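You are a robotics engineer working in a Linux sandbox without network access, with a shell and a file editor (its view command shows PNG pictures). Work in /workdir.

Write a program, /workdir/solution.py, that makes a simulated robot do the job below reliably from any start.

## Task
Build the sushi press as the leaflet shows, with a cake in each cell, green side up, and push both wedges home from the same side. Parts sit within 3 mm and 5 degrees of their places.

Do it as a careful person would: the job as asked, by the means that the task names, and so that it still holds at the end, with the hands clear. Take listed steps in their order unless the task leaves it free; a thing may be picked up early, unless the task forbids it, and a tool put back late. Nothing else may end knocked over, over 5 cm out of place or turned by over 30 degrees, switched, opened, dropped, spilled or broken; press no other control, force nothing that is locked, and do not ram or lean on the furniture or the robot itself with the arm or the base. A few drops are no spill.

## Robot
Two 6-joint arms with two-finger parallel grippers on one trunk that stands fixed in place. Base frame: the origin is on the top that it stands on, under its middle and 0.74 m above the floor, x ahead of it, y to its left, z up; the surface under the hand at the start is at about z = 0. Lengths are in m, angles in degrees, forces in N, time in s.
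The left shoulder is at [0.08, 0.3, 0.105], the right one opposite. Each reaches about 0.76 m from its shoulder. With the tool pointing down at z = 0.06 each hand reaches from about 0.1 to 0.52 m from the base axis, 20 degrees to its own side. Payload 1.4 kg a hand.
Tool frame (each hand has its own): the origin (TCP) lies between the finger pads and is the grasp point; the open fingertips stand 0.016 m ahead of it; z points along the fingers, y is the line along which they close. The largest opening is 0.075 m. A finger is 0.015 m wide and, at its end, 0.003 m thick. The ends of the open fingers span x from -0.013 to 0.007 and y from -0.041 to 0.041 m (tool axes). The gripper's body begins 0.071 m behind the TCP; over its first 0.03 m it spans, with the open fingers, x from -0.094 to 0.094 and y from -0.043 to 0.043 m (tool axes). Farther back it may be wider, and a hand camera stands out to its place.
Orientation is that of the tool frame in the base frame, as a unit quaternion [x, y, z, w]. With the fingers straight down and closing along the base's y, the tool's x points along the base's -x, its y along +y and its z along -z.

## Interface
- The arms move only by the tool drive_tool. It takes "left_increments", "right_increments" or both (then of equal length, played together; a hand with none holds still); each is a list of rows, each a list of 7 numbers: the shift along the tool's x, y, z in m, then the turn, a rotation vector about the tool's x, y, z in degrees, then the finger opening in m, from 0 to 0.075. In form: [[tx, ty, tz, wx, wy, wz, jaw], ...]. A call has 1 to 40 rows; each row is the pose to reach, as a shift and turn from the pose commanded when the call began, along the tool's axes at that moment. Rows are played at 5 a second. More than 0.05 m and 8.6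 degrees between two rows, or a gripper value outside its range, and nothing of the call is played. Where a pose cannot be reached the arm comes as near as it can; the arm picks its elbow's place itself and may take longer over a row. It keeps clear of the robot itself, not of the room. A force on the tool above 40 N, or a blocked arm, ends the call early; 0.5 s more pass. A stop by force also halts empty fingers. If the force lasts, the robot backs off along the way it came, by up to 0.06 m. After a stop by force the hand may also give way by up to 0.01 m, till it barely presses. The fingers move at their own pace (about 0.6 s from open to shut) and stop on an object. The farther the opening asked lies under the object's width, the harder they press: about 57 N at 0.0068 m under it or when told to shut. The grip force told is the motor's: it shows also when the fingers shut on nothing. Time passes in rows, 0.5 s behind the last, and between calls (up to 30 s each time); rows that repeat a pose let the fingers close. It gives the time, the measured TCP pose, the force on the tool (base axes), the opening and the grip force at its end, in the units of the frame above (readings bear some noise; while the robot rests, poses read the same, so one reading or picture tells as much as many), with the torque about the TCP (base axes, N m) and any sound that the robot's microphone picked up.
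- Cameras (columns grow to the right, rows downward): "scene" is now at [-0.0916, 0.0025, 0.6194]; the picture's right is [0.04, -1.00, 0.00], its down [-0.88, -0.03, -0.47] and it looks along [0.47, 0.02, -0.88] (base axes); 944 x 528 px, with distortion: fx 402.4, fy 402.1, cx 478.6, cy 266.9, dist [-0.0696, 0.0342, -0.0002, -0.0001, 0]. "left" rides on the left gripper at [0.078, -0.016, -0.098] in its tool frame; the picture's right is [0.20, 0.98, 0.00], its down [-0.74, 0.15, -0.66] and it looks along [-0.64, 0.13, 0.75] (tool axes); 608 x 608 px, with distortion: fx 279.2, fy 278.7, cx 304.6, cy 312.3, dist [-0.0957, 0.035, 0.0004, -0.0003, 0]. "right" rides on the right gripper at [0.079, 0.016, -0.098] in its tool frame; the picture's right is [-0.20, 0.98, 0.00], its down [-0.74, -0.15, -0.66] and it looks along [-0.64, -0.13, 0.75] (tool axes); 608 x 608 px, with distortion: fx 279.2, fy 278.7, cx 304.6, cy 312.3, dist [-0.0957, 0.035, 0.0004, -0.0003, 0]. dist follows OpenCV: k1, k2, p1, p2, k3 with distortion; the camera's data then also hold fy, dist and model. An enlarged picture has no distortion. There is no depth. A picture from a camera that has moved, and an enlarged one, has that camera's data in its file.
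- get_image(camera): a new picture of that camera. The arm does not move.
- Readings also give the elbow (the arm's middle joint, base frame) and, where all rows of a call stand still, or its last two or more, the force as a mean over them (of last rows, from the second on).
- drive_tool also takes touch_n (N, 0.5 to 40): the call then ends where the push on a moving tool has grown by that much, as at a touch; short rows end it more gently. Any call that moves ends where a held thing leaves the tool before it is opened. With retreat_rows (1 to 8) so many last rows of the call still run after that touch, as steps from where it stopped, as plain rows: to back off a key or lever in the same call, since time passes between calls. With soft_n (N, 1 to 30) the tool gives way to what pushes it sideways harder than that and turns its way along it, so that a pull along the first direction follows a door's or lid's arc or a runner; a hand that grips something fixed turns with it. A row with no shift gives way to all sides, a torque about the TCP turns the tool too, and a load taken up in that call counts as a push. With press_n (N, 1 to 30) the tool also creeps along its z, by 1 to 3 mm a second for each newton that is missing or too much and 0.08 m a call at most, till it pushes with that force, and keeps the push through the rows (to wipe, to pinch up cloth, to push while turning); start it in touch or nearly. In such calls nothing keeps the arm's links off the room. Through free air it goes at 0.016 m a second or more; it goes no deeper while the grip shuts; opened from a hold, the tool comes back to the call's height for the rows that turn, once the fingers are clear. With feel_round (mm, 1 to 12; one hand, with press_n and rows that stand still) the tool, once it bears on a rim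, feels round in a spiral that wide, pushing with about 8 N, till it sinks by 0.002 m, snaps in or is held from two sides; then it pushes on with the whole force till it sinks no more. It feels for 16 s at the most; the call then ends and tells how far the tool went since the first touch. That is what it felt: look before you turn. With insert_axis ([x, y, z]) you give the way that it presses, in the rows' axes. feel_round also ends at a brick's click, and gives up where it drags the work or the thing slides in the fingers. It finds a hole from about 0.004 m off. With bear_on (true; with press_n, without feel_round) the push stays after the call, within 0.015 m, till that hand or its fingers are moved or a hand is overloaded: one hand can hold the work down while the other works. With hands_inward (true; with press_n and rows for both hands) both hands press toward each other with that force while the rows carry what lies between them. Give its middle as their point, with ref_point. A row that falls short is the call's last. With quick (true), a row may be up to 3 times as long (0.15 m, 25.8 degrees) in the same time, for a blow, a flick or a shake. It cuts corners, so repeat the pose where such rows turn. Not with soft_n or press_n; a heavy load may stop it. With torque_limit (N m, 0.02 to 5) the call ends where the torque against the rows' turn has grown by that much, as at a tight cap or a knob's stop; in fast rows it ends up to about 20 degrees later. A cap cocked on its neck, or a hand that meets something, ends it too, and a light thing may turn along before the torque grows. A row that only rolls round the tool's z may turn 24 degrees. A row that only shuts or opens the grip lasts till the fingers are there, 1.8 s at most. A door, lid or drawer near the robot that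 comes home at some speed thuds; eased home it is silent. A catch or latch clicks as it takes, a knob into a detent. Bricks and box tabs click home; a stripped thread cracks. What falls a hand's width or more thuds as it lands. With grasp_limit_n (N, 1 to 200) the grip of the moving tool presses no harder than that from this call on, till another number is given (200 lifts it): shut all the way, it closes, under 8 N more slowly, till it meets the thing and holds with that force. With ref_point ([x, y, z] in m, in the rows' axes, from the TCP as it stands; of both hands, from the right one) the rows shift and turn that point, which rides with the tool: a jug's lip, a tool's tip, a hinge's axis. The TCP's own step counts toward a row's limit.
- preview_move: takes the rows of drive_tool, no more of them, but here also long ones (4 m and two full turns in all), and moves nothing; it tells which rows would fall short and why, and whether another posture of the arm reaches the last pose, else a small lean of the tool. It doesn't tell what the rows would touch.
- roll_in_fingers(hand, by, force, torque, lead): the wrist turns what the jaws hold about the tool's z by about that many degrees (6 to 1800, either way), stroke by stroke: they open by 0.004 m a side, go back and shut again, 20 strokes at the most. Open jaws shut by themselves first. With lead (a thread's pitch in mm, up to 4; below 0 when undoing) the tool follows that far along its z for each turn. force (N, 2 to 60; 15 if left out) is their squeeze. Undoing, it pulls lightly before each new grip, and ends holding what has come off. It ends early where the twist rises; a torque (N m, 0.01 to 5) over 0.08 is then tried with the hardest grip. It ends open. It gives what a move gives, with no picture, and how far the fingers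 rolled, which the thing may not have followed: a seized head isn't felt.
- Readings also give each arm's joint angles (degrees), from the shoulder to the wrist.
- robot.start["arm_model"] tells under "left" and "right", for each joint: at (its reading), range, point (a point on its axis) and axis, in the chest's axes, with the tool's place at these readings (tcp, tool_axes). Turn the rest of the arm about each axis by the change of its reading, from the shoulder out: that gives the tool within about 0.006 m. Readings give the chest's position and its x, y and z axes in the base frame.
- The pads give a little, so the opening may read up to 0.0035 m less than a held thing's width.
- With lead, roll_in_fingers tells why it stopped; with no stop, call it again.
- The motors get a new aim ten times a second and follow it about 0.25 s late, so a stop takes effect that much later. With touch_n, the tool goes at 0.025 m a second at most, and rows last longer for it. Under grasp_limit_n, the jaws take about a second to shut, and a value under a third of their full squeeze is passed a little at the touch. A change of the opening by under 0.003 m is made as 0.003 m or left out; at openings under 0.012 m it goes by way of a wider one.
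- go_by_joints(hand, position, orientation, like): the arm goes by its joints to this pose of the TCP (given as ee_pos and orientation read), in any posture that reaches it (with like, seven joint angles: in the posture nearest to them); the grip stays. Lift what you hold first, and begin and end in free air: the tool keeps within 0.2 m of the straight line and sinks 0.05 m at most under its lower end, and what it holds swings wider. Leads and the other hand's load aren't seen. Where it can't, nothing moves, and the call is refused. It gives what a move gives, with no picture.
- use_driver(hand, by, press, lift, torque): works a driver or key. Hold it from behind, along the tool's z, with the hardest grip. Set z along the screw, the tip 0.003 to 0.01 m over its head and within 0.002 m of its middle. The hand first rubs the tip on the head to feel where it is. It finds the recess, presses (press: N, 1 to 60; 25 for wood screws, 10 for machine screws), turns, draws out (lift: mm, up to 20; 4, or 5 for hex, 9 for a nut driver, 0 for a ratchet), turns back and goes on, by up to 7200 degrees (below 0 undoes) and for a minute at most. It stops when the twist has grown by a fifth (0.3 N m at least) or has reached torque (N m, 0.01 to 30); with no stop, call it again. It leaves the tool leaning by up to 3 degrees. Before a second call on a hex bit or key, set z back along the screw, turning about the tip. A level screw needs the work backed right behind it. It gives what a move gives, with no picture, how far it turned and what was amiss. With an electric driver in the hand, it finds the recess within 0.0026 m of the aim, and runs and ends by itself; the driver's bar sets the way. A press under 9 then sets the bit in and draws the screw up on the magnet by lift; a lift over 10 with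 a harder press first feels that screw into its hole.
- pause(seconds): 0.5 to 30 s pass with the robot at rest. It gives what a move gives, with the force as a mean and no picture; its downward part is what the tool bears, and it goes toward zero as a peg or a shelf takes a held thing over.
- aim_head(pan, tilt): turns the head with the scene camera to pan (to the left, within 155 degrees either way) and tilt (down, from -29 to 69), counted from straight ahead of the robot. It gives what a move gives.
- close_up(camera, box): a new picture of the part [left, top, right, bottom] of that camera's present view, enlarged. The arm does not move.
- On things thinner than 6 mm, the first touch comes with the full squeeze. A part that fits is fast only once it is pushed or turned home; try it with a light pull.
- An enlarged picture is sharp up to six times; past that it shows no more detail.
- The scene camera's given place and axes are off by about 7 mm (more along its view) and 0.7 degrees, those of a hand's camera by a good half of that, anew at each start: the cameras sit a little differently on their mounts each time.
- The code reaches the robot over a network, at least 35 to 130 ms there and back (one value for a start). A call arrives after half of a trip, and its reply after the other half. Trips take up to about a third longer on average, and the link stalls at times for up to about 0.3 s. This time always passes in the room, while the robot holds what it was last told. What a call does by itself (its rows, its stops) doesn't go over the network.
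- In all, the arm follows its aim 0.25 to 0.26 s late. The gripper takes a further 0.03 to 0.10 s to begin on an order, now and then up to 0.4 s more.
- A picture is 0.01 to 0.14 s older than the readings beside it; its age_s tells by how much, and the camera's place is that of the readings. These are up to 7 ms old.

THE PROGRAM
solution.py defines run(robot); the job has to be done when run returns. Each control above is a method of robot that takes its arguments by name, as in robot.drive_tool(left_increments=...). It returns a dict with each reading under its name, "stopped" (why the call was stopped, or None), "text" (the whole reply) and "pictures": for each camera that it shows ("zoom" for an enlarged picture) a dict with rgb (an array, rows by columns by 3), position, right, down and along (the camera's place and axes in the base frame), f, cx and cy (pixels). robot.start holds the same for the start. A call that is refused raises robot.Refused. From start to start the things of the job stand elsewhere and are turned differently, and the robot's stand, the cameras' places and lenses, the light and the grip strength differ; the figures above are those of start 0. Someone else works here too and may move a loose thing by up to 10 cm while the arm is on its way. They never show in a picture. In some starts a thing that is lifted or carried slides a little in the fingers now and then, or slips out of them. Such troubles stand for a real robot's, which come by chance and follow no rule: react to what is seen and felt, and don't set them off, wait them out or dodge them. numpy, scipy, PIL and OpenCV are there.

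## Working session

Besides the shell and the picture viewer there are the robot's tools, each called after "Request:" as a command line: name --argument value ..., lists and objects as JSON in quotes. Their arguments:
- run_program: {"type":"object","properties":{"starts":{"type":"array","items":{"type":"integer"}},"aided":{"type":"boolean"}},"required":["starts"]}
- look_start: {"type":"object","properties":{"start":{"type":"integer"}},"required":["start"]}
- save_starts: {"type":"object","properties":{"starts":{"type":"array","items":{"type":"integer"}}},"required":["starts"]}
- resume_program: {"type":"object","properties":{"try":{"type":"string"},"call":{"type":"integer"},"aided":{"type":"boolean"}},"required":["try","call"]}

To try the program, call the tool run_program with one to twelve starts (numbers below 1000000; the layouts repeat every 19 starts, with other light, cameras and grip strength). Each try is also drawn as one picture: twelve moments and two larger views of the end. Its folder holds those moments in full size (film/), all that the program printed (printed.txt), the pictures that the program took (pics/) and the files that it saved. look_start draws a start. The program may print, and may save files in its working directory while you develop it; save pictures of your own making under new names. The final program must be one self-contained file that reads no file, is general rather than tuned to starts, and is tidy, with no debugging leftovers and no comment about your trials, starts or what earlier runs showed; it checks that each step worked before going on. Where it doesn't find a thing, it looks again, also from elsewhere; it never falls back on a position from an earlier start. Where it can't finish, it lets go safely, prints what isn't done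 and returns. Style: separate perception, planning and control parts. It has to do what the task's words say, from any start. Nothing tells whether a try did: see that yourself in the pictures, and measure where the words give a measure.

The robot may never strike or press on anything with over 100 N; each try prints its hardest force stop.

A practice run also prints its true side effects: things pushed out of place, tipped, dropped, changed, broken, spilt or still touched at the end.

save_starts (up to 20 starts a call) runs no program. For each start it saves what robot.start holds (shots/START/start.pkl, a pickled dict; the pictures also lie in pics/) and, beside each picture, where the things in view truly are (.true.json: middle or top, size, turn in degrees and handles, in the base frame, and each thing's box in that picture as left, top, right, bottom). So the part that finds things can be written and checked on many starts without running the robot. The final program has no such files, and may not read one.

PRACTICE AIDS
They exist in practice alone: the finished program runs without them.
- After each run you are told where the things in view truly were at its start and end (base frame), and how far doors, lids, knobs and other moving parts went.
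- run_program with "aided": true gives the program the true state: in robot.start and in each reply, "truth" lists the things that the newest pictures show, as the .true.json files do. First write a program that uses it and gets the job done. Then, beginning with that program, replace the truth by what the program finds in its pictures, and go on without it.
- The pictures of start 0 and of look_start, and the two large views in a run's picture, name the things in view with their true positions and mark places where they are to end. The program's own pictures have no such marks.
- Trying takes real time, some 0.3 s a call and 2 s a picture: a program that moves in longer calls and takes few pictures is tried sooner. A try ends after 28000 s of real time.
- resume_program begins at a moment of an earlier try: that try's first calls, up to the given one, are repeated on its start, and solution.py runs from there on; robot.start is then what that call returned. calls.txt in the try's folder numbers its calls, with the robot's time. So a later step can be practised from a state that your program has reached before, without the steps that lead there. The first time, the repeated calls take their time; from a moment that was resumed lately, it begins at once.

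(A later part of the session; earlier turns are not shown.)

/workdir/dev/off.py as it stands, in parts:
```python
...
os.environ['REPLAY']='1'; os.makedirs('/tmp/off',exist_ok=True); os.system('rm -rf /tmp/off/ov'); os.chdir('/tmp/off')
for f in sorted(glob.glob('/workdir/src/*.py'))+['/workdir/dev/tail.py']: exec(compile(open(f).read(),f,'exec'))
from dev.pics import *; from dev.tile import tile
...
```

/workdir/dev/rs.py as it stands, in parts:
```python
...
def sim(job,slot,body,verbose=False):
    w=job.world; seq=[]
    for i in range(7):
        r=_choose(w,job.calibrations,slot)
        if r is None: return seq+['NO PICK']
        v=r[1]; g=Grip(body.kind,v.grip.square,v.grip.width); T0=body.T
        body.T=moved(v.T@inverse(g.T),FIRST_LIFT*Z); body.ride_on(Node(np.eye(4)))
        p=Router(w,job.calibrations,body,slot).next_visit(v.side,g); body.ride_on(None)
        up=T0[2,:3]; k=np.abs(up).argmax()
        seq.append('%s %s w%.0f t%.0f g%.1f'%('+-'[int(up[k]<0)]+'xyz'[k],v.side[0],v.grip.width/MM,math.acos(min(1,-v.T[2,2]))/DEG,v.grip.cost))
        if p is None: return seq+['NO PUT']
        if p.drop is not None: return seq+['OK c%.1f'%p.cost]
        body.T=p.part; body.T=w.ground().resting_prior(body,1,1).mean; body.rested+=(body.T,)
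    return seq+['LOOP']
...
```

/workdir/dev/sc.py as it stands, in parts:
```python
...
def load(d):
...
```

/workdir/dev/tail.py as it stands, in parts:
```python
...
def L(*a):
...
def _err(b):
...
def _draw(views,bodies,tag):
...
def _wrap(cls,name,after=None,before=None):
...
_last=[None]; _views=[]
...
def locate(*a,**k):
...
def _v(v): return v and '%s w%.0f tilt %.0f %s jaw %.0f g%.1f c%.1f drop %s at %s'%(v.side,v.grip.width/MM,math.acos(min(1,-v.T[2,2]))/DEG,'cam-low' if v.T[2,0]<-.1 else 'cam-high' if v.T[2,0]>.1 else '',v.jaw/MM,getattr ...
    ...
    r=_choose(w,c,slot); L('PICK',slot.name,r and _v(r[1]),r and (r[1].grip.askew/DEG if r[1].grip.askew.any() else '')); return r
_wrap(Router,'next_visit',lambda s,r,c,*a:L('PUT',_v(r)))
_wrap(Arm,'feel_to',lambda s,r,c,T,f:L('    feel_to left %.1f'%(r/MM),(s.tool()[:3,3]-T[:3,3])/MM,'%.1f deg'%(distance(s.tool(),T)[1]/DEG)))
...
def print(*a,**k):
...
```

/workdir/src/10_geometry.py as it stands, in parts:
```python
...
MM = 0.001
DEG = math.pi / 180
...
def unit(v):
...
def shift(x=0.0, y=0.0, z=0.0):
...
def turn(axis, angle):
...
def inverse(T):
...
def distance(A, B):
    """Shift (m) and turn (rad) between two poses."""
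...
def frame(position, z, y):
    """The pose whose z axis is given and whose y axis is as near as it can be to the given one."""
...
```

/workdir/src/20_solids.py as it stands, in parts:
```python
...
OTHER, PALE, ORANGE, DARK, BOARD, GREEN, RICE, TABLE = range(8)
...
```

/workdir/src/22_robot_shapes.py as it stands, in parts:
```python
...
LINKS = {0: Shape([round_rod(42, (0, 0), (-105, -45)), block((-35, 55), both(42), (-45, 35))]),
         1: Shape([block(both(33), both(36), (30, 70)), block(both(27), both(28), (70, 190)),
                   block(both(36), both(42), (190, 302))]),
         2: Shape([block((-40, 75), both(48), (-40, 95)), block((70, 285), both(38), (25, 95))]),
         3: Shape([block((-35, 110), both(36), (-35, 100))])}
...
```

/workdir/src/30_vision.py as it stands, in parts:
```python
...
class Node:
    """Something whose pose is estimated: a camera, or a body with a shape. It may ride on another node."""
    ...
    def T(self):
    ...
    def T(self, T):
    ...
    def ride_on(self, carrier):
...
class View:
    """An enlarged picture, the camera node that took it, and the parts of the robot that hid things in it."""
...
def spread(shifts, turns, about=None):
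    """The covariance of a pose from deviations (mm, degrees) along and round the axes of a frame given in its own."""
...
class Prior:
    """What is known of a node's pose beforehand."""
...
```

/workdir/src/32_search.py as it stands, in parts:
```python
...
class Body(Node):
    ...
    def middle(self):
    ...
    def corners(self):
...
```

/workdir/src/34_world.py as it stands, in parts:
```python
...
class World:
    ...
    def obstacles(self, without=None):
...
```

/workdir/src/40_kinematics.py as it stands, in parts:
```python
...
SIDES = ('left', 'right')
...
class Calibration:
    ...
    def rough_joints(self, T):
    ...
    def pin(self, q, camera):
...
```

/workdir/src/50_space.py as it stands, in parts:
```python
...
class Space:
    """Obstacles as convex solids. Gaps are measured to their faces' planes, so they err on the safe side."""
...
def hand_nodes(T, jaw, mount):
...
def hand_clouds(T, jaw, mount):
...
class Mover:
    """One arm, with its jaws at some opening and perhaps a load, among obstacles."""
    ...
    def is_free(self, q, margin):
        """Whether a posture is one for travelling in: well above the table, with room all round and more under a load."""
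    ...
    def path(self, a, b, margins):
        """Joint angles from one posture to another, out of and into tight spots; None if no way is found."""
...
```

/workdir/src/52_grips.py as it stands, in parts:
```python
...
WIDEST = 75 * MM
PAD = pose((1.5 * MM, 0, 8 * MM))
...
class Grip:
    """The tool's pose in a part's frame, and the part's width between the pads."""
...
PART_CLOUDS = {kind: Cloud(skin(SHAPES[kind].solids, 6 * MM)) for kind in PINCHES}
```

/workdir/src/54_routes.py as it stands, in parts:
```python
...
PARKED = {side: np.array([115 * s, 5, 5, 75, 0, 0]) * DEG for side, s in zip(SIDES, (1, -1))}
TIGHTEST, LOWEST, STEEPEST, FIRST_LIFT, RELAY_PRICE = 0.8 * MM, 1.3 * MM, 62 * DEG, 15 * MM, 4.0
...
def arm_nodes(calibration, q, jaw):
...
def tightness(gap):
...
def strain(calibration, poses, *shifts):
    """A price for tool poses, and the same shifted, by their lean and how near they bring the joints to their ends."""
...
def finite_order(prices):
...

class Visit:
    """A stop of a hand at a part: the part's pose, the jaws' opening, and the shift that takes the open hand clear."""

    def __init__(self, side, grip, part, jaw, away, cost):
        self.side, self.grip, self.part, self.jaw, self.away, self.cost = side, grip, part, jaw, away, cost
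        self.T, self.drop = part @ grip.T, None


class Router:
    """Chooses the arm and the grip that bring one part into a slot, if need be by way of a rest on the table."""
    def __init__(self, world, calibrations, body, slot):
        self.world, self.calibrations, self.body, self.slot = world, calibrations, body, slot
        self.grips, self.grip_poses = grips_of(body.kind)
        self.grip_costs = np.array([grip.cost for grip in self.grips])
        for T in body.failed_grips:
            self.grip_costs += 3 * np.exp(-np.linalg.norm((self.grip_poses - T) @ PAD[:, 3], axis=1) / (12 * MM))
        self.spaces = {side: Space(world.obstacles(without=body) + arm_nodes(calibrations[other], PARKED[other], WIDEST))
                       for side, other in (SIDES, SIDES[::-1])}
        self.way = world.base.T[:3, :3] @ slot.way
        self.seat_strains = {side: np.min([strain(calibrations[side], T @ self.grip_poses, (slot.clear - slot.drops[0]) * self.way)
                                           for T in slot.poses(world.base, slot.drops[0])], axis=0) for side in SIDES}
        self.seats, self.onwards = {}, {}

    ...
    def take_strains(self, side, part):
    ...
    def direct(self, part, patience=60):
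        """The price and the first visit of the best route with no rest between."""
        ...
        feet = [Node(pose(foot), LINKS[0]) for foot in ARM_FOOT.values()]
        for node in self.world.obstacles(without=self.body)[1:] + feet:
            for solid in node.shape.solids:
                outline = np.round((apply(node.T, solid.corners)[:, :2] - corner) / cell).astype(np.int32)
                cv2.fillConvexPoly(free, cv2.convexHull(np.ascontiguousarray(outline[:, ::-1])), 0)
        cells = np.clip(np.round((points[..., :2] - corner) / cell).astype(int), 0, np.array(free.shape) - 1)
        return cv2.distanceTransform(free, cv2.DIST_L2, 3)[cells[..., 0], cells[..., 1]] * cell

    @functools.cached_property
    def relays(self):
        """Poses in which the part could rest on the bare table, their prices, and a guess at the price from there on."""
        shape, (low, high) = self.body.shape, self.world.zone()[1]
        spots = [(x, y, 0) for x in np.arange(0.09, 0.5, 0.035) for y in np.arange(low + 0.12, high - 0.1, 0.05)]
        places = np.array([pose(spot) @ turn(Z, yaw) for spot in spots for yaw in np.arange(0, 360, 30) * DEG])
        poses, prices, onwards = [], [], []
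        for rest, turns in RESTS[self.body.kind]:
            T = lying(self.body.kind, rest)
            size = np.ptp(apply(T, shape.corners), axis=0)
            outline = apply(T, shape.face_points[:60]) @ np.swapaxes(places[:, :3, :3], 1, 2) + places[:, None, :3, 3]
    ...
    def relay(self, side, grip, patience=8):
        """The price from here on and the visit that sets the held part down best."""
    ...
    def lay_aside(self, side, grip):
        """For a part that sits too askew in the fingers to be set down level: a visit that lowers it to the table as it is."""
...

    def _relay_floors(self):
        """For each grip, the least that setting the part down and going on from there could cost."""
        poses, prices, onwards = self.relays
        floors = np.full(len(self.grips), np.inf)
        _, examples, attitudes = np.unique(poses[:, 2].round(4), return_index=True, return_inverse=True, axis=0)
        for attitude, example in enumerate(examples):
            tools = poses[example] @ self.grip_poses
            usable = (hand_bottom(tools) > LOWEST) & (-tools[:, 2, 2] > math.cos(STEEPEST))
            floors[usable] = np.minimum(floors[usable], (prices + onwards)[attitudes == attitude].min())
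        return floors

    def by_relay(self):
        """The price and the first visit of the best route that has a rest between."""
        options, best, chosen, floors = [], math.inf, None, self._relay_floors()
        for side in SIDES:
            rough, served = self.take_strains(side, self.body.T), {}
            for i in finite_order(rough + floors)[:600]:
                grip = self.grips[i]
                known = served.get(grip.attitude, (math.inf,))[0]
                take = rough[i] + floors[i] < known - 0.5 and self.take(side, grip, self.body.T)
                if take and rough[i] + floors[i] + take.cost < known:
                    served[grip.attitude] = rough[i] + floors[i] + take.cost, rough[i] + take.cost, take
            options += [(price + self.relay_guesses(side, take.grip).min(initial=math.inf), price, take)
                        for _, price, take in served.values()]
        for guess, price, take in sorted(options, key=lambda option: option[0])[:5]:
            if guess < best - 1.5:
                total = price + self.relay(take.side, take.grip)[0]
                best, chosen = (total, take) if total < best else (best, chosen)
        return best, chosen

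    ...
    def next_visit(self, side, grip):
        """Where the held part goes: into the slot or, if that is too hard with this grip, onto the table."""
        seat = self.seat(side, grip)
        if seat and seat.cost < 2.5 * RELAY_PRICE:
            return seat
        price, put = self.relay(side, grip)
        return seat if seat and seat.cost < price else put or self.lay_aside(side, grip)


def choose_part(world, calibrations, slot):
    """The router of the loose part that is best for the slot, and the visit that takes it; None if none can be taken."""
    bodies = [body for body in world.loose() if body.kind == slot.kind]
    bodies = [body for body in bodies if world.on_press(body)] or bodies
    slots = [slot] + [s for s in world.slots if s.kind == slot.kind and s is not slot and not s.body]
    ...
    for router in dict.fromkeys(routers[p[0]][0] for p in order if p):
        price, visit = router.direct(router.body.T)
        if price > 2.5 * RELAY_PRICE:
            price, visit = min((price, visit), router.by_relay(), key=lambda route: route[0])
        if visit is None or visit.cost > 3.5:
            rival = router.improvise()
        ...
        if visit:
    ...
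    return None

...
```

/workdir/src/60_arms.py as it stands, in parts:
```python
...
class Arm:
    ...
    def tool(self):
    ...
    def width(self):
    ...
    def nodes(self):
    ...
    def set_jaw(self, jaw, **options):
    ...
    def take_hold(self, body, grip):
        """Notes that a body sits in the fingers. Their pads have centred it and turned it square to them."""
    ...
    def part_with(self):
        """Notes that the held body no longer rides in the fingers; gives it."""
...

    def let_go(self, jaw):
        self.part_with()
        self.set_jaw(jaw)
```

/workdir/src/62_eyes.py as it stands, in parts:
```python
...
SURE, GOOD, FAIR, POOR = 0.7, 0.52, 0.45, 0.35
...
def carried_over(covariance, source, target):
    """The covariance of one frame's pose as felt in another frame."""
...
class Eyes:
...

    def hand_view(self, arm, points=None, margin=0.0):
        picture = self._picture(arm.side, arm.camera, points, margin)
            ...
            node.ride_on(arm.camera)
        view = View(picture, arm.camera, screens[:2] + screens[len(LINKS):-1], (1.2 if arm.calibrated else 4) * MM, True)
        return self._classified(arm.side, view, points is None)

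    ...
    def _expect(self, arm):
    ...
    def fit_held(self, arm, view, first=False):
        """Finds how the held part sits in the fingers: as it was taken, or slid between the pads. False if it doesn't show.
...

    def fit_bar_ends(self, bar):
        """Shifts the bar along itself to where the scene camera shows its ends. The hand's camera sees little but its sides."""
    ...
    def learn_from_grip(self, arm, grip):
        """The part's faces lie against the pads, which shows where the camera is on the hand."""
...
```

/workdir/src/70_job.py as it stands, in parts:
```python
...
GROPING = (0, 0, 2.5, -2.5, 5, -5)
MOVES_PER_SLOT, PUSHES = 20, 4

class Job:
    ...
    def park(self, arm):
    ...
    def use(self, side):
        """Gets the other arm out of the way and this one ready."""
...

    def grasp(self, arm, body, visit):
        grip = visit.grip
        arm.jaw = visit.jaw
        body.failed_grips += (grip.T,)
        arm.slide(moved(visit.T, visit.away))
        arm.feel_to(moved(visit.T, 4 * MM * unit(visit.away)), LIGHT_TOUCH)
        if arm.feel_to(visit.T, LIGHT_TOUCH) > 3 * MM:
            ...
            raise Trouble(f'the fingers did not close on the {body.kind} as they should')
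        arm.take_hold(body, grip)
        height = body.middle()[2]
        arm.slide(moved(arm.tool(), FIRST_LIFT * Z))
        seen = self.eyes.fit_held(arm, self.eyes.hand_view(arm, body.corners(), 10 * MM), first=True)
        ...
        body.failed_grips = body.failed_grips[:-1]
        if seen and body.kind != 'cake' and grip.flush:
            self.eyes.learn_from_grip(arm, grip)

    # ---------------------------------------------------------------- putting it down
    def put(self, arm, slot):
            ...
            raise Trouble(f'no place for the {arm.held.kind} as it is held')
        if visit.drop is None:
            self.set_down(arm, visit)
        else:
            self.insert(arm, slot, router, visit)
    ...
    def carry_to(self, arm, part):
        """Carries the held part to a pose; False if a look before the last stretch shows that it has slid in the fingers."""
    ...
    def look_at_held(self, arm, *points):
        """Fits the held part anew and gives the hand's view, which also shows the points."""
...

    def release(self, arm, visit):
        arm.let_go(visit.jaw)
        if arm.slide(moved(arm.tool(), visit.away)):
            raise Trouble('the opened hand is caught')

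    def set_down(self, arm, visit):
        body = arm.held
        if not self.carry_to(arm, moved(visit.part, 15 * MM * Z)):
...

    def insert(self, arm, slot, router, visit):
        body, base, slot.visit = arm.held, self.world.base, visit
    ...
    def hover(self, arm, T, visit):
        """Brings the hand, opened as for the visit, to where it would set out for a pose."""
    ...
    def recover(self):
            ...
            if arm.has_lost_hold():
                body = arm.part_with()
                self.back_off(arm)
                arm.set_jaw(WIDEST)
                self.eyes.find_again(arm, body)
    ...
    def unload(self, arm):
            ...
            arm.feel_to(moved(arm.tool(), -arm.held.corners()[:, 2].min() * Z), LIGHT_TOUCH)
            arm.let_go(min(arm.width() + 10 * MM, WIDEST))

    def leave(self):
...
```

```bash
cd /workdir && cat src/40_kinematics.py src/34_world.py
```

```text
# ======================================================================================
# Planning: arm kinematics
# ======================================================================================
SIDES = ('left', 'right')
ARM_FOOT = {'left': np.array([0.06, 0.3, 0.105]), 'right': np.array([0.06, -0.3, 0.105])}
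SHOULDER, UPPER_ARM, FOREARM, WRIST = 0.02, 0.264, (0.245, 0.06), 0.074
TOOL_IN_WRIST = pose((0.1663, 0, -0.044), np.array([[0, 0, 1.0], [0, 1, 0], [-1, 0, 0]]))
JOINT_AXES = (Z, Y, Y, Y, Z, X)
JOINT_OFFSETS = np.array([[0, 0, 0], [SHOULDER, 0, 0], [0, 0, UPPER_ARM], [FOREARM[0], 0, FOREARM[1]],
                          [WRIST, 0, 0], [0, 0, 0]])
JOINT_LOW = np.array([-146, -88, -70, -88, -88, -118]) * DEG
JOINT_HIGH = np.array([146, 118, 85, 88, 88, 118]) * DEG


def link_poses(side, q):
    """Poses of the six links and, last, of the tool."""
    T, poses = pose(ARM_FOOT[side]), []
    for offset, axis, angle in zip(JOINT_OFFSETS, JOINT_AXES, q):
        T = T @ pose(offset, rotation(axis * angle))
        poses.append(T)
    return poses + [T @ TOOL_IN_WRIST]


def tool_pose(side, q):
    return link_poses(side, q)[-1]


def joint_angles(side, T):
    """The elbow-up joint angles of tool poses, whatever their limits; NaN where a pose is too far."""
    W = T @ inverse(TOOL_IN_WRIST)
    px, py, pz = np.moveaxis(W[..., :3, 3] - ARM_FOOT[side], -1, 0)
    yaw = np.arctan2(py, px)
    c, s = np.cos(yaw)[..., None], np.sin(yaw)[..., None]
    ahead, aside = c * W[..., 0, :3] + s * W[..., 1, :3], c * W[..., 1, :3] - s * W[..., 0, :3]
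    swing = np.arcsin(np.clip(aside[..., 0], -1, 1))
    pitch = np.arctan2(-W[..., 2, 0], ahead[..., 0])
    roll = np.arctan2(-aside[..., 2], aside[..., 1])
    r = np.hypot(px, py) - SHOULDER - WRIST * np.cos(pitch)
    h = pz + WRIST * np.sin(pitch)
    fore, reach = math.hypot(*FOREARM), np.hypot(r, h)
    cosine = (UPPER_ARM ** 2 + reach ** 2 - fore ** 2) / (2 * UPPER_ARM * np.maximum(reach, 1e-6))
    lean = np.arctan2(r, h) - np.arccos(np.where(np.abs(cosine) < 1, cosine, np.nan))
    dip = np.arctan2(UPPER_ARM * np.cos(lean) - h, r - UPPER_ARM * np.sin(lean)) + math.atan2(FOREARM[1], FOREARM[0])
    return np.stack([yaw, lean, dip - lean, pitch - dip, swing, roll], -1)


def joint_margin(q):
    return np.nan_to_num(np.minimum(q - JOINT_LOW, JOINT_HIGH - q).min(-1), nan=-1.0)


class Calibration:
    """Where an arm truly is for given joint readings, learnt from what its camera sees (a Kalman filter).

    The state holds the joints' zero errors, the foot's pose error, the camera's mounting error and the joints' sag.
    """
    DEVIATIONS = np.r_[[1.6 * DEG] * 6, [7 * MM] * 3, [0.8 * DEG] * 3, [3 * MM] * 3, [0.35 * DEG] * 3, [0.12 * DEG] * 3]
    MASSES = ((1, (0, 0, 0.13), 1.0), (2, (0.125, 0, 0.05), 0.9), (3, (0.06, 0, 0.02), 0.75), (5, (0.09, 0, -0.015), 0.75))
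    MOUNT = slice(12, 18)

    def __init__(self, side, mount):
        self.side, self.told_mount = side, mount
        self.state, self.covariance = np.zeros(21), np.zeros((21, 21))
        self.rest, self.rest_at = np.zeros(6), np.zeros(6)
        self.doubt(1.0)

    def doubt(self, share):
        """Adds that share of the first uncertainty."""
        self.covariance = self.covariance + np.diag((share * self.DEVIATIONS) ** 2)

    def _foot(self, state):
        return pose(ARM_FOOT[self.side]) @ from_twist(state[6:12]) @ pose(-ARM_FOOT[self.side])

    def _loads(self, q):
        links = link_poses(self.side, q)
        outward = links[0][:3, 0]
        return np.array([sum(9.81 * mass * (apply(links[k], centre) - links[j][:3, 3]) @ outward
                             for k, centre, mass in self.MASSES if k >= j) for j in (1, 2, 3)]) - (5, 5, 0)

    def _model(self, q, state, loads):
        return self._foot(state) @ tool_pose(self.side, q + state[:6] + np.r_[0, state[18:] * loads, 0, 0])

    def mount(self):
        return self.told_mount @ from_twist(self.state[self.MOUNT])

    def tool(self, q):
        """The true tool pose. What the model left unexplained at the last picture counts near that posture."""
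        near = math.exp(-(np.linalg.norm(q - self.rest_at) / (25 * DEG)) ** 2)
        return self._model(q, self.state, self._loads(q)) @ from_twist(near * self.rest)

    def links(self, q):
        foot = self._foot(self.state)
        return [foot @ T for T in link_poses(self.side, q + self.state[:6])]

    def rough_joints(self, T):
        return joint_angles(self.side, inverse(self._foot(self.state)) @ T) - self.state[:6]

    def joints(self, T):
        q = goal = self.rough_joints(T)
        for _ in range(2):
            if np.isfinite(q).all():
                q = q + np.nan_to_num(goal - self.rough_joints(self.tool(q)))
        return q

    def _camera(self, q):
        """The camera's pose by the model, its derivative by the state, and its covariance."""
        loads = self._loads(q)

        def at(state):
            return self._model(q, state, loads) @ self.told_mount @ from_twist(state[self.MOUNT])
        C = at(self.state)
        H = np.column_stack([to_twist(inverse(C) @ at(self.state + 1e-5 * e)) / 1e-5 for e in np.eye(21)])
        return C, H, H @ self.covariance @ H.T + spread(0.8, 0.2)

    def expected_camera(self, q):
        C, _, S = self._camera(q)
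        return C, S

    def learn(self, q, camera, covariance):
        """Takes in the camera's pose and covariance as fitted with the expected camera for a prior."""
        C, H, S = self._camera(q)
        gain = self.covariance @ H.T @ np.linalg.inv(S)
        self.state = self.state + gain @ to_twist(inverse(C) @ camera)
        self.covariance = self.covariance - gain @ (S - covariance) @ gain.T
        self.doubt(0.02)
        self.pin(q, camera)

    def pin(self, q, camera):
        self.rest_at = q
        self.rest = to_twist(inverse(self._model(q, self.state, self._loads(q))) @ camera @ inverse(self.mount()))

    def learn_mount(self, mount, covariance):
        H = np.eye(21)[self.MOUNT]
        gain = self.covariance @ H.T @ np.linalg.inv(H @ self.covariance @ H.T + covariance)
        self.state = self.state + gain @ to_twist(inverse(self.mount()) @ mount)
        self.covariance = self.covariance - gain @ H @ self.covariance


# ======================================================================================
# Perception: what is known of the table
# ======================================================================================
# How far a part in its place may show from it: along, across and above (mm), and turned (degrees).
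PLAY = {'long wall': ((2, 2, 1.3), 4), 'end wall': ((2, 2, 2), 4), 'divider': ((2, 2, 2), 4), 'cake': ((7, 7, 9), 9),
        'lid': ((2.5, 2.5, 3), 4), 'bar': ((3, 3, 3), 4), 'wedge': ((1.5, 0.8, 1.5), 3.8)}
# The wedges go 1.75 mm deeper than the leaflet draws them, so that their heavy heads cannot tip them over the bar's edge.
WEDGE_Y = -6 + 1.75


class Slot:
    """A part's place in the base's frame, as the leaflet shows it.

    Counted in mm from there along `way`, the part is well outside at `clear` and meets its neighbours at `entry`.
    Where the fingers have no room, it may be let go short of its place by one of `drops`.
    """

    def __init__(self, name, kind, position, across, clear, entry, drops=(0,), way=Z):
        self.name, self.kind, self.way, self.body, self.visit, self.moves = name, kind, way, None, None, 0
        self.local = pose(np.array(position) * MM) @ turn(Z, 90 * DEG * across)
        self.clear, self.entry, self.drops = clear * MM, entry * MM, np.array(drops) * MM

    def poses(self, base, out=0.0):
        """The equivalent poses of the part, that far out of its place."""
        return [base.T @ moved(self.local, out * self.way) @ flip for flip in symmetries(self.kind)]

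    def pose_for(self, base, body):
        return min(self.poses(base), key=lambda T: distance(T, body.T)[1])

    def offset(self, base, body):
        """How the body lies against its place: the shift of its middle in the base's frame, and its turn."""
        T = self.pose_for(base, body)
        return (body.middle() - apply(T, body.shape.centre)) @ base.T[:3, :3], distance(T, body.T)[1]

    def top(self, base):
        """The middle of the part's uppermost face, were it in its place."""
        shape = SHAPES[self.kind]
        return apply(self.poses(base)[0], shape.corners[shape.corners[:, 2] > shape.high[2] - 1 * MM].mean(0))

    def is_near(self, base, point, reach):
        return np.linalg.norm(apply(self.poses(base)[0], SHAPES[self.kind].centre) - point) < reach

    def holds(self, base, body, plays=PLAY):
        """Whether the body shows in its place, within the play that the press leaves it."""
        offset, angle = self.offset(base, body)
        offset[2] = max(offset[2], offset[2] / 2)
        shifts, degrees = plays[self.kind]
        return body.kind == self.kind and (np.abs(offset) < np.multiply(shifts, MM)).all() and angle < degrees * DEG

    def has_taken(self, base, body):
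        """The same, but a wedge need only be in its post."""
        return self.holds(base, body, {**PLAY, 'wedge': ((4, 30, 8), 25)})


def leaflet_slots():
    sides = (('left', -1), ('right', 1))
    return ([Slot(f'{name} long wall', 'long wall', (0, s * GROOVE_Y, SLAB_TOP), False, 18, 6)
             for name, s in (('far', 1), ('near', -1))]
            + [Slot(f'{name} {kind}', kind, (s * x, 0, FLOOR_TOP), True, 46, 19.4, (0, 4, 8, 12))
               for kind, x in (('end wall', END_WALL_X), ('divider', DIVIDER_X)) for name, s in sides]
            + [Slot(f'{name} cake', 'cake', (s * CELL_PITCH, 0, FLOOR_TOP), False, 46, 38, (25, 28, 31))
               for name, s in (('middle', 0),) + sides]
            + [Slot('lid', 'lid', (0, 0, 58), False, 17, 8), Slot('bar', 'bar', (0, 0, 96), False, 54, 46)]
            + [Slot(f'{name} wedge', 'wedge', (s * POST_X, WEDGE_Y, 109.8), False, 46, 34, (3.5,), unit((0, -1, 0.06)))
               for name, s in sides])


FLOOR = Shape([block(both(2000), both(2000), (-500, 0))])
# Round the press's own part of the table nothing is looked at: the arms keep off the wall and high above the sides.
WORK_ZONE = np.array([(-0.40, 0.34), (-0.62, 0.62)])
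SURROUNDINGS = Shape([block((370, 900), both(1500), (0, 900))]
                     + [block(xs, (s * 625, s * 1500), (0, top)) for s in (-1, 1) for xs, top in (((-900, 400), 110), ((20, 400), 300))])


class World:
    """The things found so far. Parts in the press ride on its base, and a held part rides on the hand's camera."""

    def __init__(self):
        self.bodies, self.refuted, self.slots, self.home, self.lost_at = [], [], leaflet_slots(), None, None

    def of_kind(self, *kinds):
        return [body for body in self.bodies if body.kind in kinds]

    @property
    def base(self):
        return self.of_kind('base')[0]

    def press(self):
        return [self.base] + [slot.body for slot in self.slots if slot.body]

    def loose(self):
        return [body for body in self.bodies if body.kind in RESTS and body.carrier is None]

    def missing(self, kinds):
        return {kind: COUNTS[kind] - len(self.of_kind(kind)) for kind in kinds if len(self.of_kind(kind)) < COUNTS[kind]}

    def forget(self, body):
        self.bodies.remove(body)
        self.refuted.append(body)
        self.lost_at = body.middle()

    def sort_cross_walls(self):
        """Names the loose cross walls by their thickness, so that there are not too many of either kind."""
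        walls = sorted((body for body in self.loose() if body.kind in CROSS_WALLS), key=lambda body: -body.thickness)
        thick, thin = (COUNTS[kind] - sum(body not in walls for body in self.of_kind(kind)) for kind in CROSS_WALLS)
        ends = np.clip(sum(body.thickness > 0 for body in walls), len(walls) - thin, thick)
        for rank, body in enumerate(walls):
            body.kind = CROSS_WALLS[int(rank >= ends)]
            body.shape = SHAPES[body.kind]

    def on_press(self, body):
        """Whether a loose part lies on the press or in it."""
        points = apply(inverse(self.base.T) @ body.T, body.shape.face_points)
        return ((np.abs(points[:, :2]) < self.base.shape.high[:2]).all(1) & (points[:, 2] > SLAB_TOP * MM)).mean() > 0.3

    def zone(self):
        return WORK_ZONE + self.home[:2, None]

    def ground(self, without=None):
        return Ground(b for b in self.of_kind(*BOARDS) + self.press() if b is not without)

    def unfinished(self):
        return [slot for slot in self.slots if not (slot.body and slot.holds(self.base, slot.body))]

    def next_slot(self, kind=None):
        """The first empty slot, or the first for that kind of part."""
        return next((slot for slot in self.slots if not slot.body and kind in (None, slot.kind)), None)

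    def seat(self, slot, body):
        body.ride_on(self.base)
        body.T, slot.body = slot.pose_for(self.base, body), body

    def unseat(self, slot):
        slot.body.ride_on(None)
        slot.body = None

    def obstacles(self, without=None):
        nodes = [Node(np.eye(4), FLOOR), Node(np.eye(4), ROBOT_STAND)]
        if self.home is not None:
            nodes.append(Node(pose(self.home), SURROUNDINGS))
        for board in self.of_kind('mould board'):
            nodes.append(Node(max((board.T @ turn(Z, k * 90 * DEG) for k in range(4)), key=lambda T: T[0, 0]), RACKS))
        return nodes + [Node(body.T, LEAFLET_STAND) if body.kind == 'leaflet' else body
                        for body in self.bodies if body is not without]
```

```bash
cd /workdir && cp -r src /tmp/src_before_handover && cat > /tmp/e1.py <<'EOF'
import sys; sys.path.insert(0,'dev'); from ed import *
sub('src/40_kinematics.py',"SIDES = ('left', 'right')\n","SIDES = ('left', 'right')\nOTHER = {'left': 'right', 'right': 'left'}\n")
sub('src/54_routes.py',
'''    """A stop of a hand at a part: the part's pose, the jaws' opening, and the shift that takes the open hand clear."""
''','''    """A stop of a hand at a part: the part's pose, the jaws' opening, and the shift that takes the open hand clear.

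    In a slot it has a `drop`; where the other hand takes the part over, that hand's visit is the `taker`.
    """
''',
"self.T, self.drop = part @ grip.T, None","self.T, self.drop, self.taker = part @ grip.T, None, None",
'''arm_nodes(calibrations[other], PARKED[other], WIDEST))
                       for side, other in (SIDES, SIDES[::-1])}''','''arm_nodes(calibrations[other], PARKED[other], WIDEST))
                       for side, other in OTHER.items()}''',
'''    def _relay_floors(self):
''','''    @functools.cached_property
    def relay_floors(self):
''',
"options, best, chosen, floors = [], math.inf, None, self._relay_floors()","options, best, chosen, floors = [], math.inf, None, self.relay_floors",
'''        """Where the held part goes: into the slot or, if that is too hard with this grip, onto the table."""
        seat = self.seat(side, grip)
        if seat and seat.cost < 2.5 * RELAY_PRICE:
            return seat
        price, put = self.relay(side, grip)
        return seat if seat and seat.cost < price else put or self.lay_aside(side, grip)
''','''        """Where the held part goes: into the slot or, if that is too hard with this grip, onto the table or into the other hand."""
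        seat = self.seat(side, grip)
        best = seat.cost if seat else math.inf, seat
        if best[0] > 2.5 * RELAY_PRICE:
            best = cheapest(best, self.relay(side, grip))
        return cheapest(best, handover(self, side, grip, best[0]))[1] or self.lay_aside(side, grip)
''',
'''        price, visit = router.direct(router.body.T)
        if price > 2.5 * RELAY_PRICE:
            price, visit = min((price, visit), router.by_relay(), key=lambda route: route[0])
''','''        best = router.direct(router.body.T)
        if best[0] > 2.5 * RELAY_PRICE:
            best = cheapest(best, router.by_relay())
        visit = cheapest(best, by_handover(router, best[0]))[1]
''',
'''

class Visit:''','''

def cheapest(*routes):
    return min(routes, key=lambda route: route[0])


class Visit:''')
open('src/56_handover.py','w').write('''

# ======================================================================================
# Planning: passing a part from hand to hand, which turns it as no rest on the table can
# ======================================================================================
HANDOVER_PRICE, HANDOVER_APPROACH = 9.0, 45 * MM
# Frames between the two hands: z lies midway between their directions, and y points from the left one to the right one.
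MEETINGS = np.array([frame((x, y, z), -Z, -Y) @ turn(Z, yaw * DEG) @ turn(Y, pitch * DEG) @ turn(X, roll * DEG)
                     for x, y, z, yaw, pitch, roll in itertools.product(
                         (0.15, 0.2, 0.25), (-0.1, 0, 0.1), (0.09, 0.14, 0.2), (0, 30, -30, 60, -60), (0, 25, -25), (0, 15, -15))])


def room_beside(router, side, grip, mate, clearances):
    """The best gap and opening for a hand that comes or goes along its z while the other one holds the part with `mate`."""
    mount, mates_mount = router.calibrations[side].mount(), router.calibrations[OTHER[side]].mount()
    space, options = Space(hand_nodes(mate.T, mate.width, mates_mount) + [Node(np.eye(4), router.body.shape)]), []
    for jaw in np.minimum(grip.width + 2 * MM * np.array(clearances), WIDEST):
        gap = space.gap(hand_clouds(grip.T, jaw, mount))
        if gap > 0:
            gap = min(gap, *(space.gap(hand_clouds(grip.T @ shift(z=-share * HANDOVER_APPROACH), jaw, mount)) for share in (0.3, 0.6, 1)))
        options.append((gap, jaw))
    return max(options)


def meeting(router, grips, jaws):
    """The best pose of the part for two hands with their grips, and its price."""
    left, right = (grips[side].T @ PAD for side in SIDES)
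    between = frame((left + right)[:3, 3] / 2, unit((left + right)[:3, 2]), unit((left - right)[:3, 2]))
    parts, back = MEETINGS @ inverse(between), shift(z=-HANDOVER_APPROACH)
    prices = 8 * (MEETINGS[:, 2, 3] + MEETINGS[:, 0, 3] - 0.24)
    for side, grip in grips.items():
        prices += np.maximum(*(strain(router.calibrations[side], parts @ T) for T in (grip.T, grip.T @ back)))
    for j in finite_order(prices)[:12]:
        qs = {side: router.calibrations[side].rough_joints(parts[j] @ grip.T) for side, grip in grips.items()}
        links = {side: arm_nodes(router.calibrations[side], q, jaws[side])[:len(LINKS)] for side, q in qs.items()}
        if all(Mover(router.calibrations[side], Space(router.world.obstacles(without=router.body) + links[OTHER[side]]), jaws[side],
                     (inverse(grip.T), PART_CLOUDS[grip.kind])).is_free(qs[side], 14 * MM) for side, grip in grips.items()):
            return prices[j], parts[j]
    return math.inf, None


def handover(router, side, grip, limit):
    """The price from here on and the visit in which the other hand takes the held part over, if that costs under `limit`."""
    other, chosen, patience = OTHER[side], None, 150
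    if grip.kind == 'cake' or limit < HANDOVER_PRICE + 3:
        return math.inf, None
    angles = np.arccos(np.clip(router.grip_poses[:, :3, 2] @ grip.T[:3, 2], -1, 1))
    apart = np.linalg.norm((router.grip_poses - grip.T) @ PAD[:, 3], axis=1)
    floors = HANDOVER_PRICE + router.grip_costs + np.minimum(router.seat_strains[other], router.relay_floors)
    for i in finite_order(np.where((np.abs(angles - 85 * DEG) < 36 * DEG) & (apart > 20 * MM), floors, np.inf)):
        if floors[i] > limit - 2.5 or patience < 0:
            break
        mate, patience = router.grips[i], patience - (1 if chosen else 0.3)
        coming, wide = room_beside(router, other, mate, grip, (6, 11))
        if coming < 4 * MM:
            continue
        going, narrow = room_beside(router, side, grip, mate, (2.5, 6))
        seat = router.seat(other, mate)
        price = (HANDOVER_PRICE + router.grip_costs[i] + min(seat.cost if seat else math.inf, router.relay_floors[i])
                 + tightness(0.55 * coming) + tightness(going))
        if price < limit - 1.5:
            strained, part = meeting(router, {side: grip, other: mate}, {side: narrow, other: wide})
            patience -= 5
            if price + strained < limit:
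                limit, (chosen, taker) = price + strained, (
                    Visit(s, g, part, jaw, -HANDOVER_APPROACH * (part @ g.T)[:3, 2], price + strained)
                    for s, g, jaw in ((side, grip, narrow), (other, mate, wide)))
                chosen.taker = taker
    return (limit, chosen) if chosen else (math.inf, None)


def by_handover(router, limit):
    """The price and the first visit of the best route from hand to hand, if that costs under `limit`."""
    best, takes = (math.inf, None), {}
    for side in SIDES if limit > HANDOVER_PRICE + 5 and router.body.kind != 'cake' else ():
        rough = router.take_strains(side, router.body.T)
        for i in finite_order(rough)[:400]:
            grip = router.grips[i]
            sort = (side, grip.width, *np.round(grip.T[:3, 1]), *np.round((grip.T @ PAD)[:3, 3] / (20 * MM)))
            known = takes.get(sort, (math.inf,))[0]
            take = rough[i] < known - 1 and router.take(side, grip, router.body.T)
            if take and rough[i] + take.cost < known:
                takes[sort] = rough[i] + take.cost, take
    for price, take in sorted(takes.values(), key=lambda option: option[0])[:16]:
        best = cheapest(best, (price + handover(router, take.side, take.grip, min(limit, best[0]) - price)[0], take))
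    return best
''')
sub('src/60_arms.py','''
    def let_go(self, jaw):
        self.part_with()
        self.set_jaw(jaw)
''','')
sub('src/62_eyes.py',
'''    def hand_view(self, arm, points=None, margin=0.0):''','''    def hand_view(self, arm, points=None, margin=0.0, hiders=()):''',
'''        view = View(picture, arm.camera, screens[:2] + screens[len(LINKS):-1], (1.2 if arm.calibrated else 4) * MM, True)
''','''        screens = [*screens[:2], *screens[len(LINKS):-1], *hiders]
        view = View(picture, arm.camera, screens, (1.2 if arm.calibrated else 4) * MM, True)
''',
'''    def fit_bar_ends(self, bar):''','''    def fit_offered(self, taker, giver):
        """Finds where one hand is against the part that the other holds, which makes up for the errors of both arms."""
        body, view = giver.held, self.hand_view(taker, giver.held.corners(), 20 * MM, giver.nodes())
        before = taker.camera.T
        play = (self._expect(taker).covariance + carried_over(self._expect(giver).covariance, giver.camera.T, before)
                + carried_over(spread(1.5, 0.5), body.T, before))
        share, number, _ = locate([(view, body)], self.world.bodies, Prior(taker.camera, play), 5)
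        if share > FAIR and number > 40:
            taker.calibration.pin(taker.q, taker.camera.T)
        else:
            taker.camera.T = before

    def fit_bar_ends(self, bar):''')
sub('src/70_job.py',
'''    def grasp(self, arm, body, visit):
        grip = visit.grip
''','''    def close_on(self, arm, body, visit):
        """Brings the open fingers round a part and shuts them. The grip counts as a failed one till it has proved good."""
        grip = visit.grip
''',
'''        arm.take_hold(body, grip)
        height = body.middle()[2]
''','''
    def grasp(self, arm, body, visit):
        self.close_on(arm, body, visit)
        arm.take_hold(body, visit.grip)
        height = body.middle()[2]
''',
'''        if seen and body.kind != 'cake' and grip.flush:
            self.eyes.learn_from_grip(arm, grip)
''','''        if seen and body.kind != 'cake' and visit.grip.flush:
            self.eyes.learn_from_grip(arm, visit.grip)
''',
'''        if visit.drop is None:
            self.set_down(arm, visit)
''','''        if visit.taker:
            self.hand_over(arm, visit)
        elif visit.drop is None:
            self.set_down(arm, visit)
''',
'''    def release(self, arm, visit):
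        arm.let_go(visit.jaw)
        if arm.slide''','''    def release(self, arm, visit):
        arm.part_with()
        self.withdraw(arm, visit)

    def withdraw(self, arm, visit):
        arm.set_jaw(visit.jaw)
        if arm.slide''',
'''    def insert(self, arm, slot, router, visit):''','''    def hand_over(self, giver, visit):
        body, take, taker = giver.held, visit.taker, self.arms[visit.taker.side]
        if not taker.calibrated:
            self.use(taker.side)
        self.use(giver.side)
        if not self.carry_to(giver, visit.part):
            return
        self.look_at_held(giver)
        if np.greater(distance(giver.grip().T, visit.grip.T), (3 * MM, 4 * DEG)).any():
            return
        self.hover(taker, body.T @ take.grip.T, take)
        self.eyes.fit_offered(taker, giver)
        self.close_on(taker, body, Visit(take.side, take.grip, body.T, take.jaw, take.away, take.cost))
        taker.take_hold(giver.part_with(), take.grip)
        body.failed_grips = body.failed_grips[:-1]
        self.withdraw(giver, visit)
        self.park(giver)
        self.eyes.fit_held(taker, self.eyes.hand_view(taker, body.corners(), 10 * MM), first=True)

    def insert(self, arm, slot, router, visit):''',
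'''            arm.let_go(min(arm.width() + 10 * MM, WIDEST))
''','''            arm.part_with()
            arm.set_jaw(min(arm.width() + 10 * MM, WIDEST))
''',
"MOVES_PER_SLOT, PUSHES = 20, 4","MOVES_PER_SLOT, PUSHES = 30, 4")
sub('dev/rs.py','''        p=Router(w,job.calibrations,body,slot).next_visit(v.side,g); body.ride_on(None)
''','''        p=Router(w,job.calibrations,body,slot).next_visit(v.side,g); ho=''
        for _ in range(3):
            if not (p and p.taker): break
            t=p.taker; ho+=' HO(c%.1f at %s t%.0f/%.0f w%.0f pads %s %s jaws %.0f %.0f)'%(p.cost,(p.part[:3,3]/MM).round(),math.acos(-p.T[2,2])/DEG,math.acos(-t.T[2,2])/DEG,t.grip.width/MM,((p.grip.T@PAD)[:3,3]/MM).round(),((t.grip.T@PAD)[:3,3]/MM).round(),p.jaw/MM,t.jaw/MM)
            body.T=p.part; p=Router(w,job.calibrations,body,slot).next_visit(t.side,Grip(body.kind,t.grip.square,t.grip.width))
        body.ride_on(None)
''',"/DEG,v.grip.cost))","/DEG,v.grip.cost)+ho)")
sub('dev/tail.py',"_wrap(Router,'next_visit',lambda s,r,c,*a:L('PUT',_v(r)))","""_wrap(Router,'next_visit',lambda s,r,c,*a:L('PUT',_v(r),*(('HANDOVER to',_v(r.taker)) if r and r.taker else ())))
_wrap(Eyes,'fit_offered',lambda s,r,c,t,g:(L('    offered',_last[0],'hand by',(t.tool()[:3,3]-c)/MM,_err(g.held)),_draw(_views[-1:],[g.held],'offered')),lambda s,t,g:t.tool()[:3,3])""")
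EOF
python3 /tmp/e1.py && ./mk.sh src/*.py dev/tail.py && cat dev/off.py | head -40 && time python3 dev/rs.py divider 3 1
```

```text
# offline access to the snapshots of a run with the present code
import sys,os,glob,pickle; sys.path.insert(0,'/workdir')
os.environ['REPLAY']='1'; os.makedirs('/tmp/off',exist_ok=True); os.system('rm -rf /tmp/off/ov'); os.chdir('/tmp/off')
for f in sorted(glob.glob('/workdir/src/*.py'))+['/workdir/dev/tail.py']: exec(compile(open(f).read(),f,'exec'))
from dev.pics import *; from dev.tile import tile
_SNAP[0]=False; _log=sys.stdout
class Fake:
    def __init__(s,calls): s.calls=calls
    def close_up(s,**kw):
        _n[0]+=1; c=s.calls[_n[0]-s.first]; assert c[0]=='close_up',c[0]
        _truth[0]=c[2].get('truth') or _truth[0]
        return dict(c[2],pictures={'zoom':pic(c)})
    class Refused(Exception): pass
def states(run,tags,pick=lambda n:True,start=''):
    d=sorted(glob.glob('/workdir/runs/%s*%s'%(run,start)))[0]; calls=load(run,start); fake=Fake(calls); sn=_snaps(d)
    fake.first=sn[0][0] if calls[0][2]['time_s']>0 else 0
    for n,tag,data in sn:
        if tag in tags.split() and pick(n):
            job,extra,truth=_unsnap(data,fake); _job[0]=job; _truth[0]=truth; _n[0]=n-(tag in('fit_held','fit_press'))
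            yield n,tag,job,extra
def show(files,cols=4,scale=.62): cv2.imwrite('/workdir/dev/a.png',tile([cv2.imread(f) for f in files],cols,scale))
divider 1 43 [482. -12.   3.] +y r w55 t15 g5.1 HO(c12.4 at [165.  99.  77.] t24/54 w6 pads [0. 8. 8.] [ 8.  0. 29.] jaws 60 28) | OK c0.4 7s
divider 1 43 [188. 117.   3.] +y l w38 t0 g3.0 HO(c12.5 at [143.  21.  74.] t30/60 w6 pads [17.  8. 19.] [-17.   0.  35.] jaws 50 28) | OK c0.6 11s
divider 1 43 [241.  24.   3.] +y l w38 t0 g3.0 HO(c12.5 at [143.  21.  74.] t30/60 w6 pads [17.  8. 19.] [-17.   0.  35.] jaws 50 28) | OK c0.6 8s
real	0m30.105s
user	0m35.137s
sys	0m0.671s
```

```bash
cd /workdir && (python3 dev/rs.py wedge 3 1234 > /tmp/r1.txt 2>&1 &) ; python3 dev/rs.py bar,end_wall,divider 2 123 > /tmp/r2.txt 2>&1; sleep 20; cut -c1-260 /tmp/r1.txt /tmp/r2.txt
```

```text
wedge 1 43 [482. -56.   7.] -x r w12 t15 g2.8 HO(c13.5 at [208. -99.  84.] t39/39 w14 pads [-5. 11.  6.] [  0. -16.  13.] jaws 24 36) | OK c1.7 4s
wedge 1 43 [ 287. -259.   15.] -x r w11 t0 g3.1 HO(c13.5 at [156. 101.  84.] t45/45 w14 pads [-5. 20.  5.] [  0. -23.  11.] jaws 23 26) | OK c1.5 4s
wedge 1 47 [ 489. -243.   15.] -x r w11 t0 g3.1 HO(c13.0 at [156.  99.  82.] t45/45 w14 pads [-5. 20.  5.] [  0. -25.  12.] jaws 23 26) | OK c0.8 4s
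wedge 2 45 [ 364. -366.   15.] +x r w12 t15 g2.6 HO(c13.7 at [147.  95. 134.] t51/51 w14 pads [ 5. 13.  6.] [  0. -18.  11.] jaws 24 36) | OK c1.5 5s
wedge 2 45 [ 154. -242.    7.] +x l w20 t30 g1.3 HO(c19.8 at [148.   4.  80.] t49/49 w8 pads [  7. -23.  10.] [ 0. 19. 11.] jaws 32 20) | +z r w14 t15 g0.7 | OK c0.1 6s
wedge 2 47 [ 162. -306.    7.] +x r w60 t15 g3.1 HO(c13.4 at [ 146. -107.  130.] t50/50 w14 pads [5. 0. 4.] [  0. -18.  14.] jaws 72 36) | OK c0.8 3s
wedge 3 40 [ 234. -473.   18.] -z r w8 t30 g1.6 HO(c19.4 at [145.  -8. 131.] t52/52 w14 pads [ 0. -0.  0.] [  0. -20.  16.] jaws 20 36) | +z r w14 t0 g1.1 | OK c0.3 7s
wedge 3 44 [ 324. -367.   18.] -z r w8 t0 g1.7 HO(c14.5 at [146.  -8. 144.] t60/60 w14 pads [ 0. 18.  7.] [  0. -21.  12.] jaws 20 36) | OK c1.5 4s
wedge 3 43 [ 386. -378.   18.] -z r w8 t0 g1.7 HO(c14.5 at [146.  -7. 143.] t60/60 w14 pads [ 0. 18.  7.] [  0. -21.   9.] jaws 20 36) | OK c1.5 4s
wedge 4 45 [ 448. -408.   38.] +y r w8 t45 g2.5 | +z r w14 t0 g1.1 | OK c0.6 3s
wedge 4 42 [239.  60.  30.] +y l w8 t60 g2.6 | +z r w14 t15 g0.7 | OK c0.1 4s
wedge 4 43 [ 399. -402.   38.] +y r w8 t0 g1.7 HO(c18.8 at [150.  -7. 133.] t60/60 w14 pads [ 0. 12.  7.] [  0. -17.  12.] jaws 20 36) | +z r w14 t15 g0.7 | OK c0.1 10s
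bar 1 43 [ 188. -186.   15.] +y l w14 t15 g2.6 HO(c12.0 at [ 135. -103.   85.] t47/47 w30 pads [49.  4.  7.] [-19.   0.   4.] jaws 26 52) | OK c0.6 10s
bar 1 43 [ 143. -307.   15.] +y l w14 t45 g2.9 HO(c12.9 at [160. -10. 129.] t55/55 w30 pads [-51.   9.   7.] [20.  0.  7.] jaws 26 52) | OK c0.4 5s
end wall 1 42 [211. 462.   5.] +y l w38 t0 g1.4 HO(c15.0 at [179. -91.  77.] t45/45 w10 pads [ 0.  5. 19.] [-47.   0.  26.] jaws 50 32) | OK c2.7 25s
end wall 1 45 [168. 166.   5.] +y l w38 t15 g1.8 HO(c15.2 at [ 181. -102.  130.] t43/43 w10 pads [ 2.  8. 19.] [-47.   0.  26.] jaws 50 32) | OK c2.7 24s
end wall 2 40 [417. 110.  58.] -x l w10 t0 g0.5 | -x r w10 t30 g0.7 | OK c3.3 22s
end wall 2 39 [445.  30.  50.] -x r w10 t30 g3.3 | OK c2.2 0s
end wall 3 44 [281.  26.  19.] -z l w10 t45 g0.5 | -x l w10 t30 g2.4 | OK c3.3 21s
end wall 3 40 [496. 226.  19.] -z l w10 t45 g0.6 | +x r w10 t30 g0.7 | OK c3.3 21s
divider 1 47 [277. 106.   3.] +y l w38 t15 g5.0 HO(c12.0 at [127. -95.  71.] t47/47 w6 pads [46.  8. 19.] [-7.  0. 26.] jaws 50 28) | OK c0.1 13s
divider 1 44 [146. 156.   3.] +y l w38 t0 g2.9 HO(c12.2 at [148. 120.  74.] t30/60 w6 pads [-17.   8.  19.] [ 7.  0. 32.] jaws 50 28) | OK c0.2 11s
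divider 2 45 [466. -69.  50.] -x r w6 t15 g0.5 | -x r w6 t45 g0.6 | OK c1.0 7s
divider 2 40 [186. -42.  50.] -x r w6 t30 g3.3 | OK c2.0 1s
divider 3 39 [404. 269.  27.] -z l w6 t30 g0.6 | +x r w6 t45 g0.6 | OK c1.0 6s
divider 3 42 [331. 270.  27.] -z l w6 t30 g0.6 | -x r w6 t45 g0.6 | OK c1.8 10s
```

```bash
cd /workdir && cat dev/patch.py; grep "!!\|PICK\|PUT" runs/051_start46/dev.txt | awk '{n=substr($3,2)+0} n>=700 && n<=860' | cut -c1-170; grep "!!\|PICK\|PUT" runs/051_start48/dev.txt | awk '{n=substr($3,2)+0} n>=1080 && n<=1260' | cut -c1-170
```

```text
for s,t in zip(job.world.slots,leaflet_slots()):
    b,v=s.body,s.visit; s.__dict__.update(t.__dict__); s.body=b; s.visit=v
job.troubled=False
1448 1511 #725 PICK right divider left w38 tilt 15 cam-low jaw 50 g3.7 c1.6 drop None at [491.3 216.2  27. ] 
1461 1531 #739 PUT left w38 tilt 0  jaw 54 g0.0 c0.0 drop None at [195.   -2.2  25.1]
1475 1553 #751 PICK right divider left w38 tilt 40 cam-low jaw 56 g1.3 c0.2 drop None at [185.6  18.5  24.2] 
1483 1562 #757 PICK right divider left w38 tilt 0  jaw 56 g3.0 c0.8 drop None at [195.9   3.4  18.9] 
1496 1580 #770 PUT left w38 tilt 0  jaw 54 g0.0 c1.0 drop None at [214.3 -33.3  18.6]
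1504 1588 #775 PUT left w38 tilt 5  jaw 54 g0.0 c0.6 drop None at [215.6 -33.3  19.8]
1513 1601 #784 PICK right divider left w38 tilt 0  jaw 56 g3.0 c0.8 drop None at [213.1 -33.2  19. ] 
1525 1618 #799 PUT left w38 tilt 0  jaw 54 g0.0 c1.8 drop None at [150.1  -0.2  17.4]
1536 1636 #808 PICK right divider right w38 tilt 0  jaw 56 g2.9 c0.7 drop None at [152.9   3.7  19. ] 
1555 1676 #827 PUT right w38 tilt 0  jaw 54 g0.0 c1.6 drop None at [116.2 -98.   17.7]
1564 1691 #837 PICK right divider right w38 tilt 0  jaw 56 g2.9 c0.7 drop None at [116.3 -97.3  19. ] 
1575 1709 #852 PUT right w38 tilt 0  jaw 54 g0.0 c1.3 drop None at [109.9  75.8  18.2]
2007 2367 #1122 !! The left wedge: a wedge is not to be found.
2093 2519 #1183 !! The left wedge: a wedge is not to be found.
2115 2526 #1189 PICK left wedge right w11 tilt 6  jaw 19 g3.7 c2.2 drop None at [ 519.6 -299.3   23.1] [-3.7 -4.8]
2129 2554 #1194 PICK left wedge right w11 tilt 8 cam-low jaw 16 g3.9 c3.3 drop None at [ 520.7 -291.2   22. ] [ 6.1 -4. ]
2142 2580 #1208 PUT right w11 tilt 8 cam-low jaw 27 g0.0 c0.0 drop None at [206.  -94.5  23.4]
2153 2598 #1217 PICK left wedge right w20 tilt 15 cam-high jaw 38 g1.2 c0.0 drop None at [170.4 -98.1  22. ] 
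2166 2620 #1231 PUT right w20 tilt 15 cam-high jaw 36 g0.0 c0.1 drop None at [207.5 -69.7  21.2]
2169 2627 #1234 !! The left wedge: the wedge has slipped from the fingers.
2184 2642 #1244 PICK left wedge right w20 tilt 14 cam-high jaw 38 g1.1 c0.1 drop None at [ 181.6 -108.4   21.7] 
2197 2668 #1258 PUT right w20 tilt 15 cam-high jaw 36 g0.0 c0.2 drop None at [ 188.4 -110.6   21. ]
```

```bash
cd /workdir && python3 - <<'EOF'
import pickle
for d in ('051_start46','051_start48'):
    f=open(f'runs/{d}/snaps.pkl','rb'); out=[]
    while True:
        try: n,t,_=pickle.load(f)
        except EOFError: break
        if t=='pick' and (740<n<800 if '46' in d else n>1100): out.append(n)
    print(d,out)
EOF
cat >> dev/patch.py <<'EOF'
for s in job.world.slots: s.moves=0
EOF
echo "/workdir/runs/051_start46 784" > dev/resume.txt
```

```text
051_start46 [751, 757, 784]
051_start48 [1189, 1194, 1217, 1244, 1268, 1273]
```

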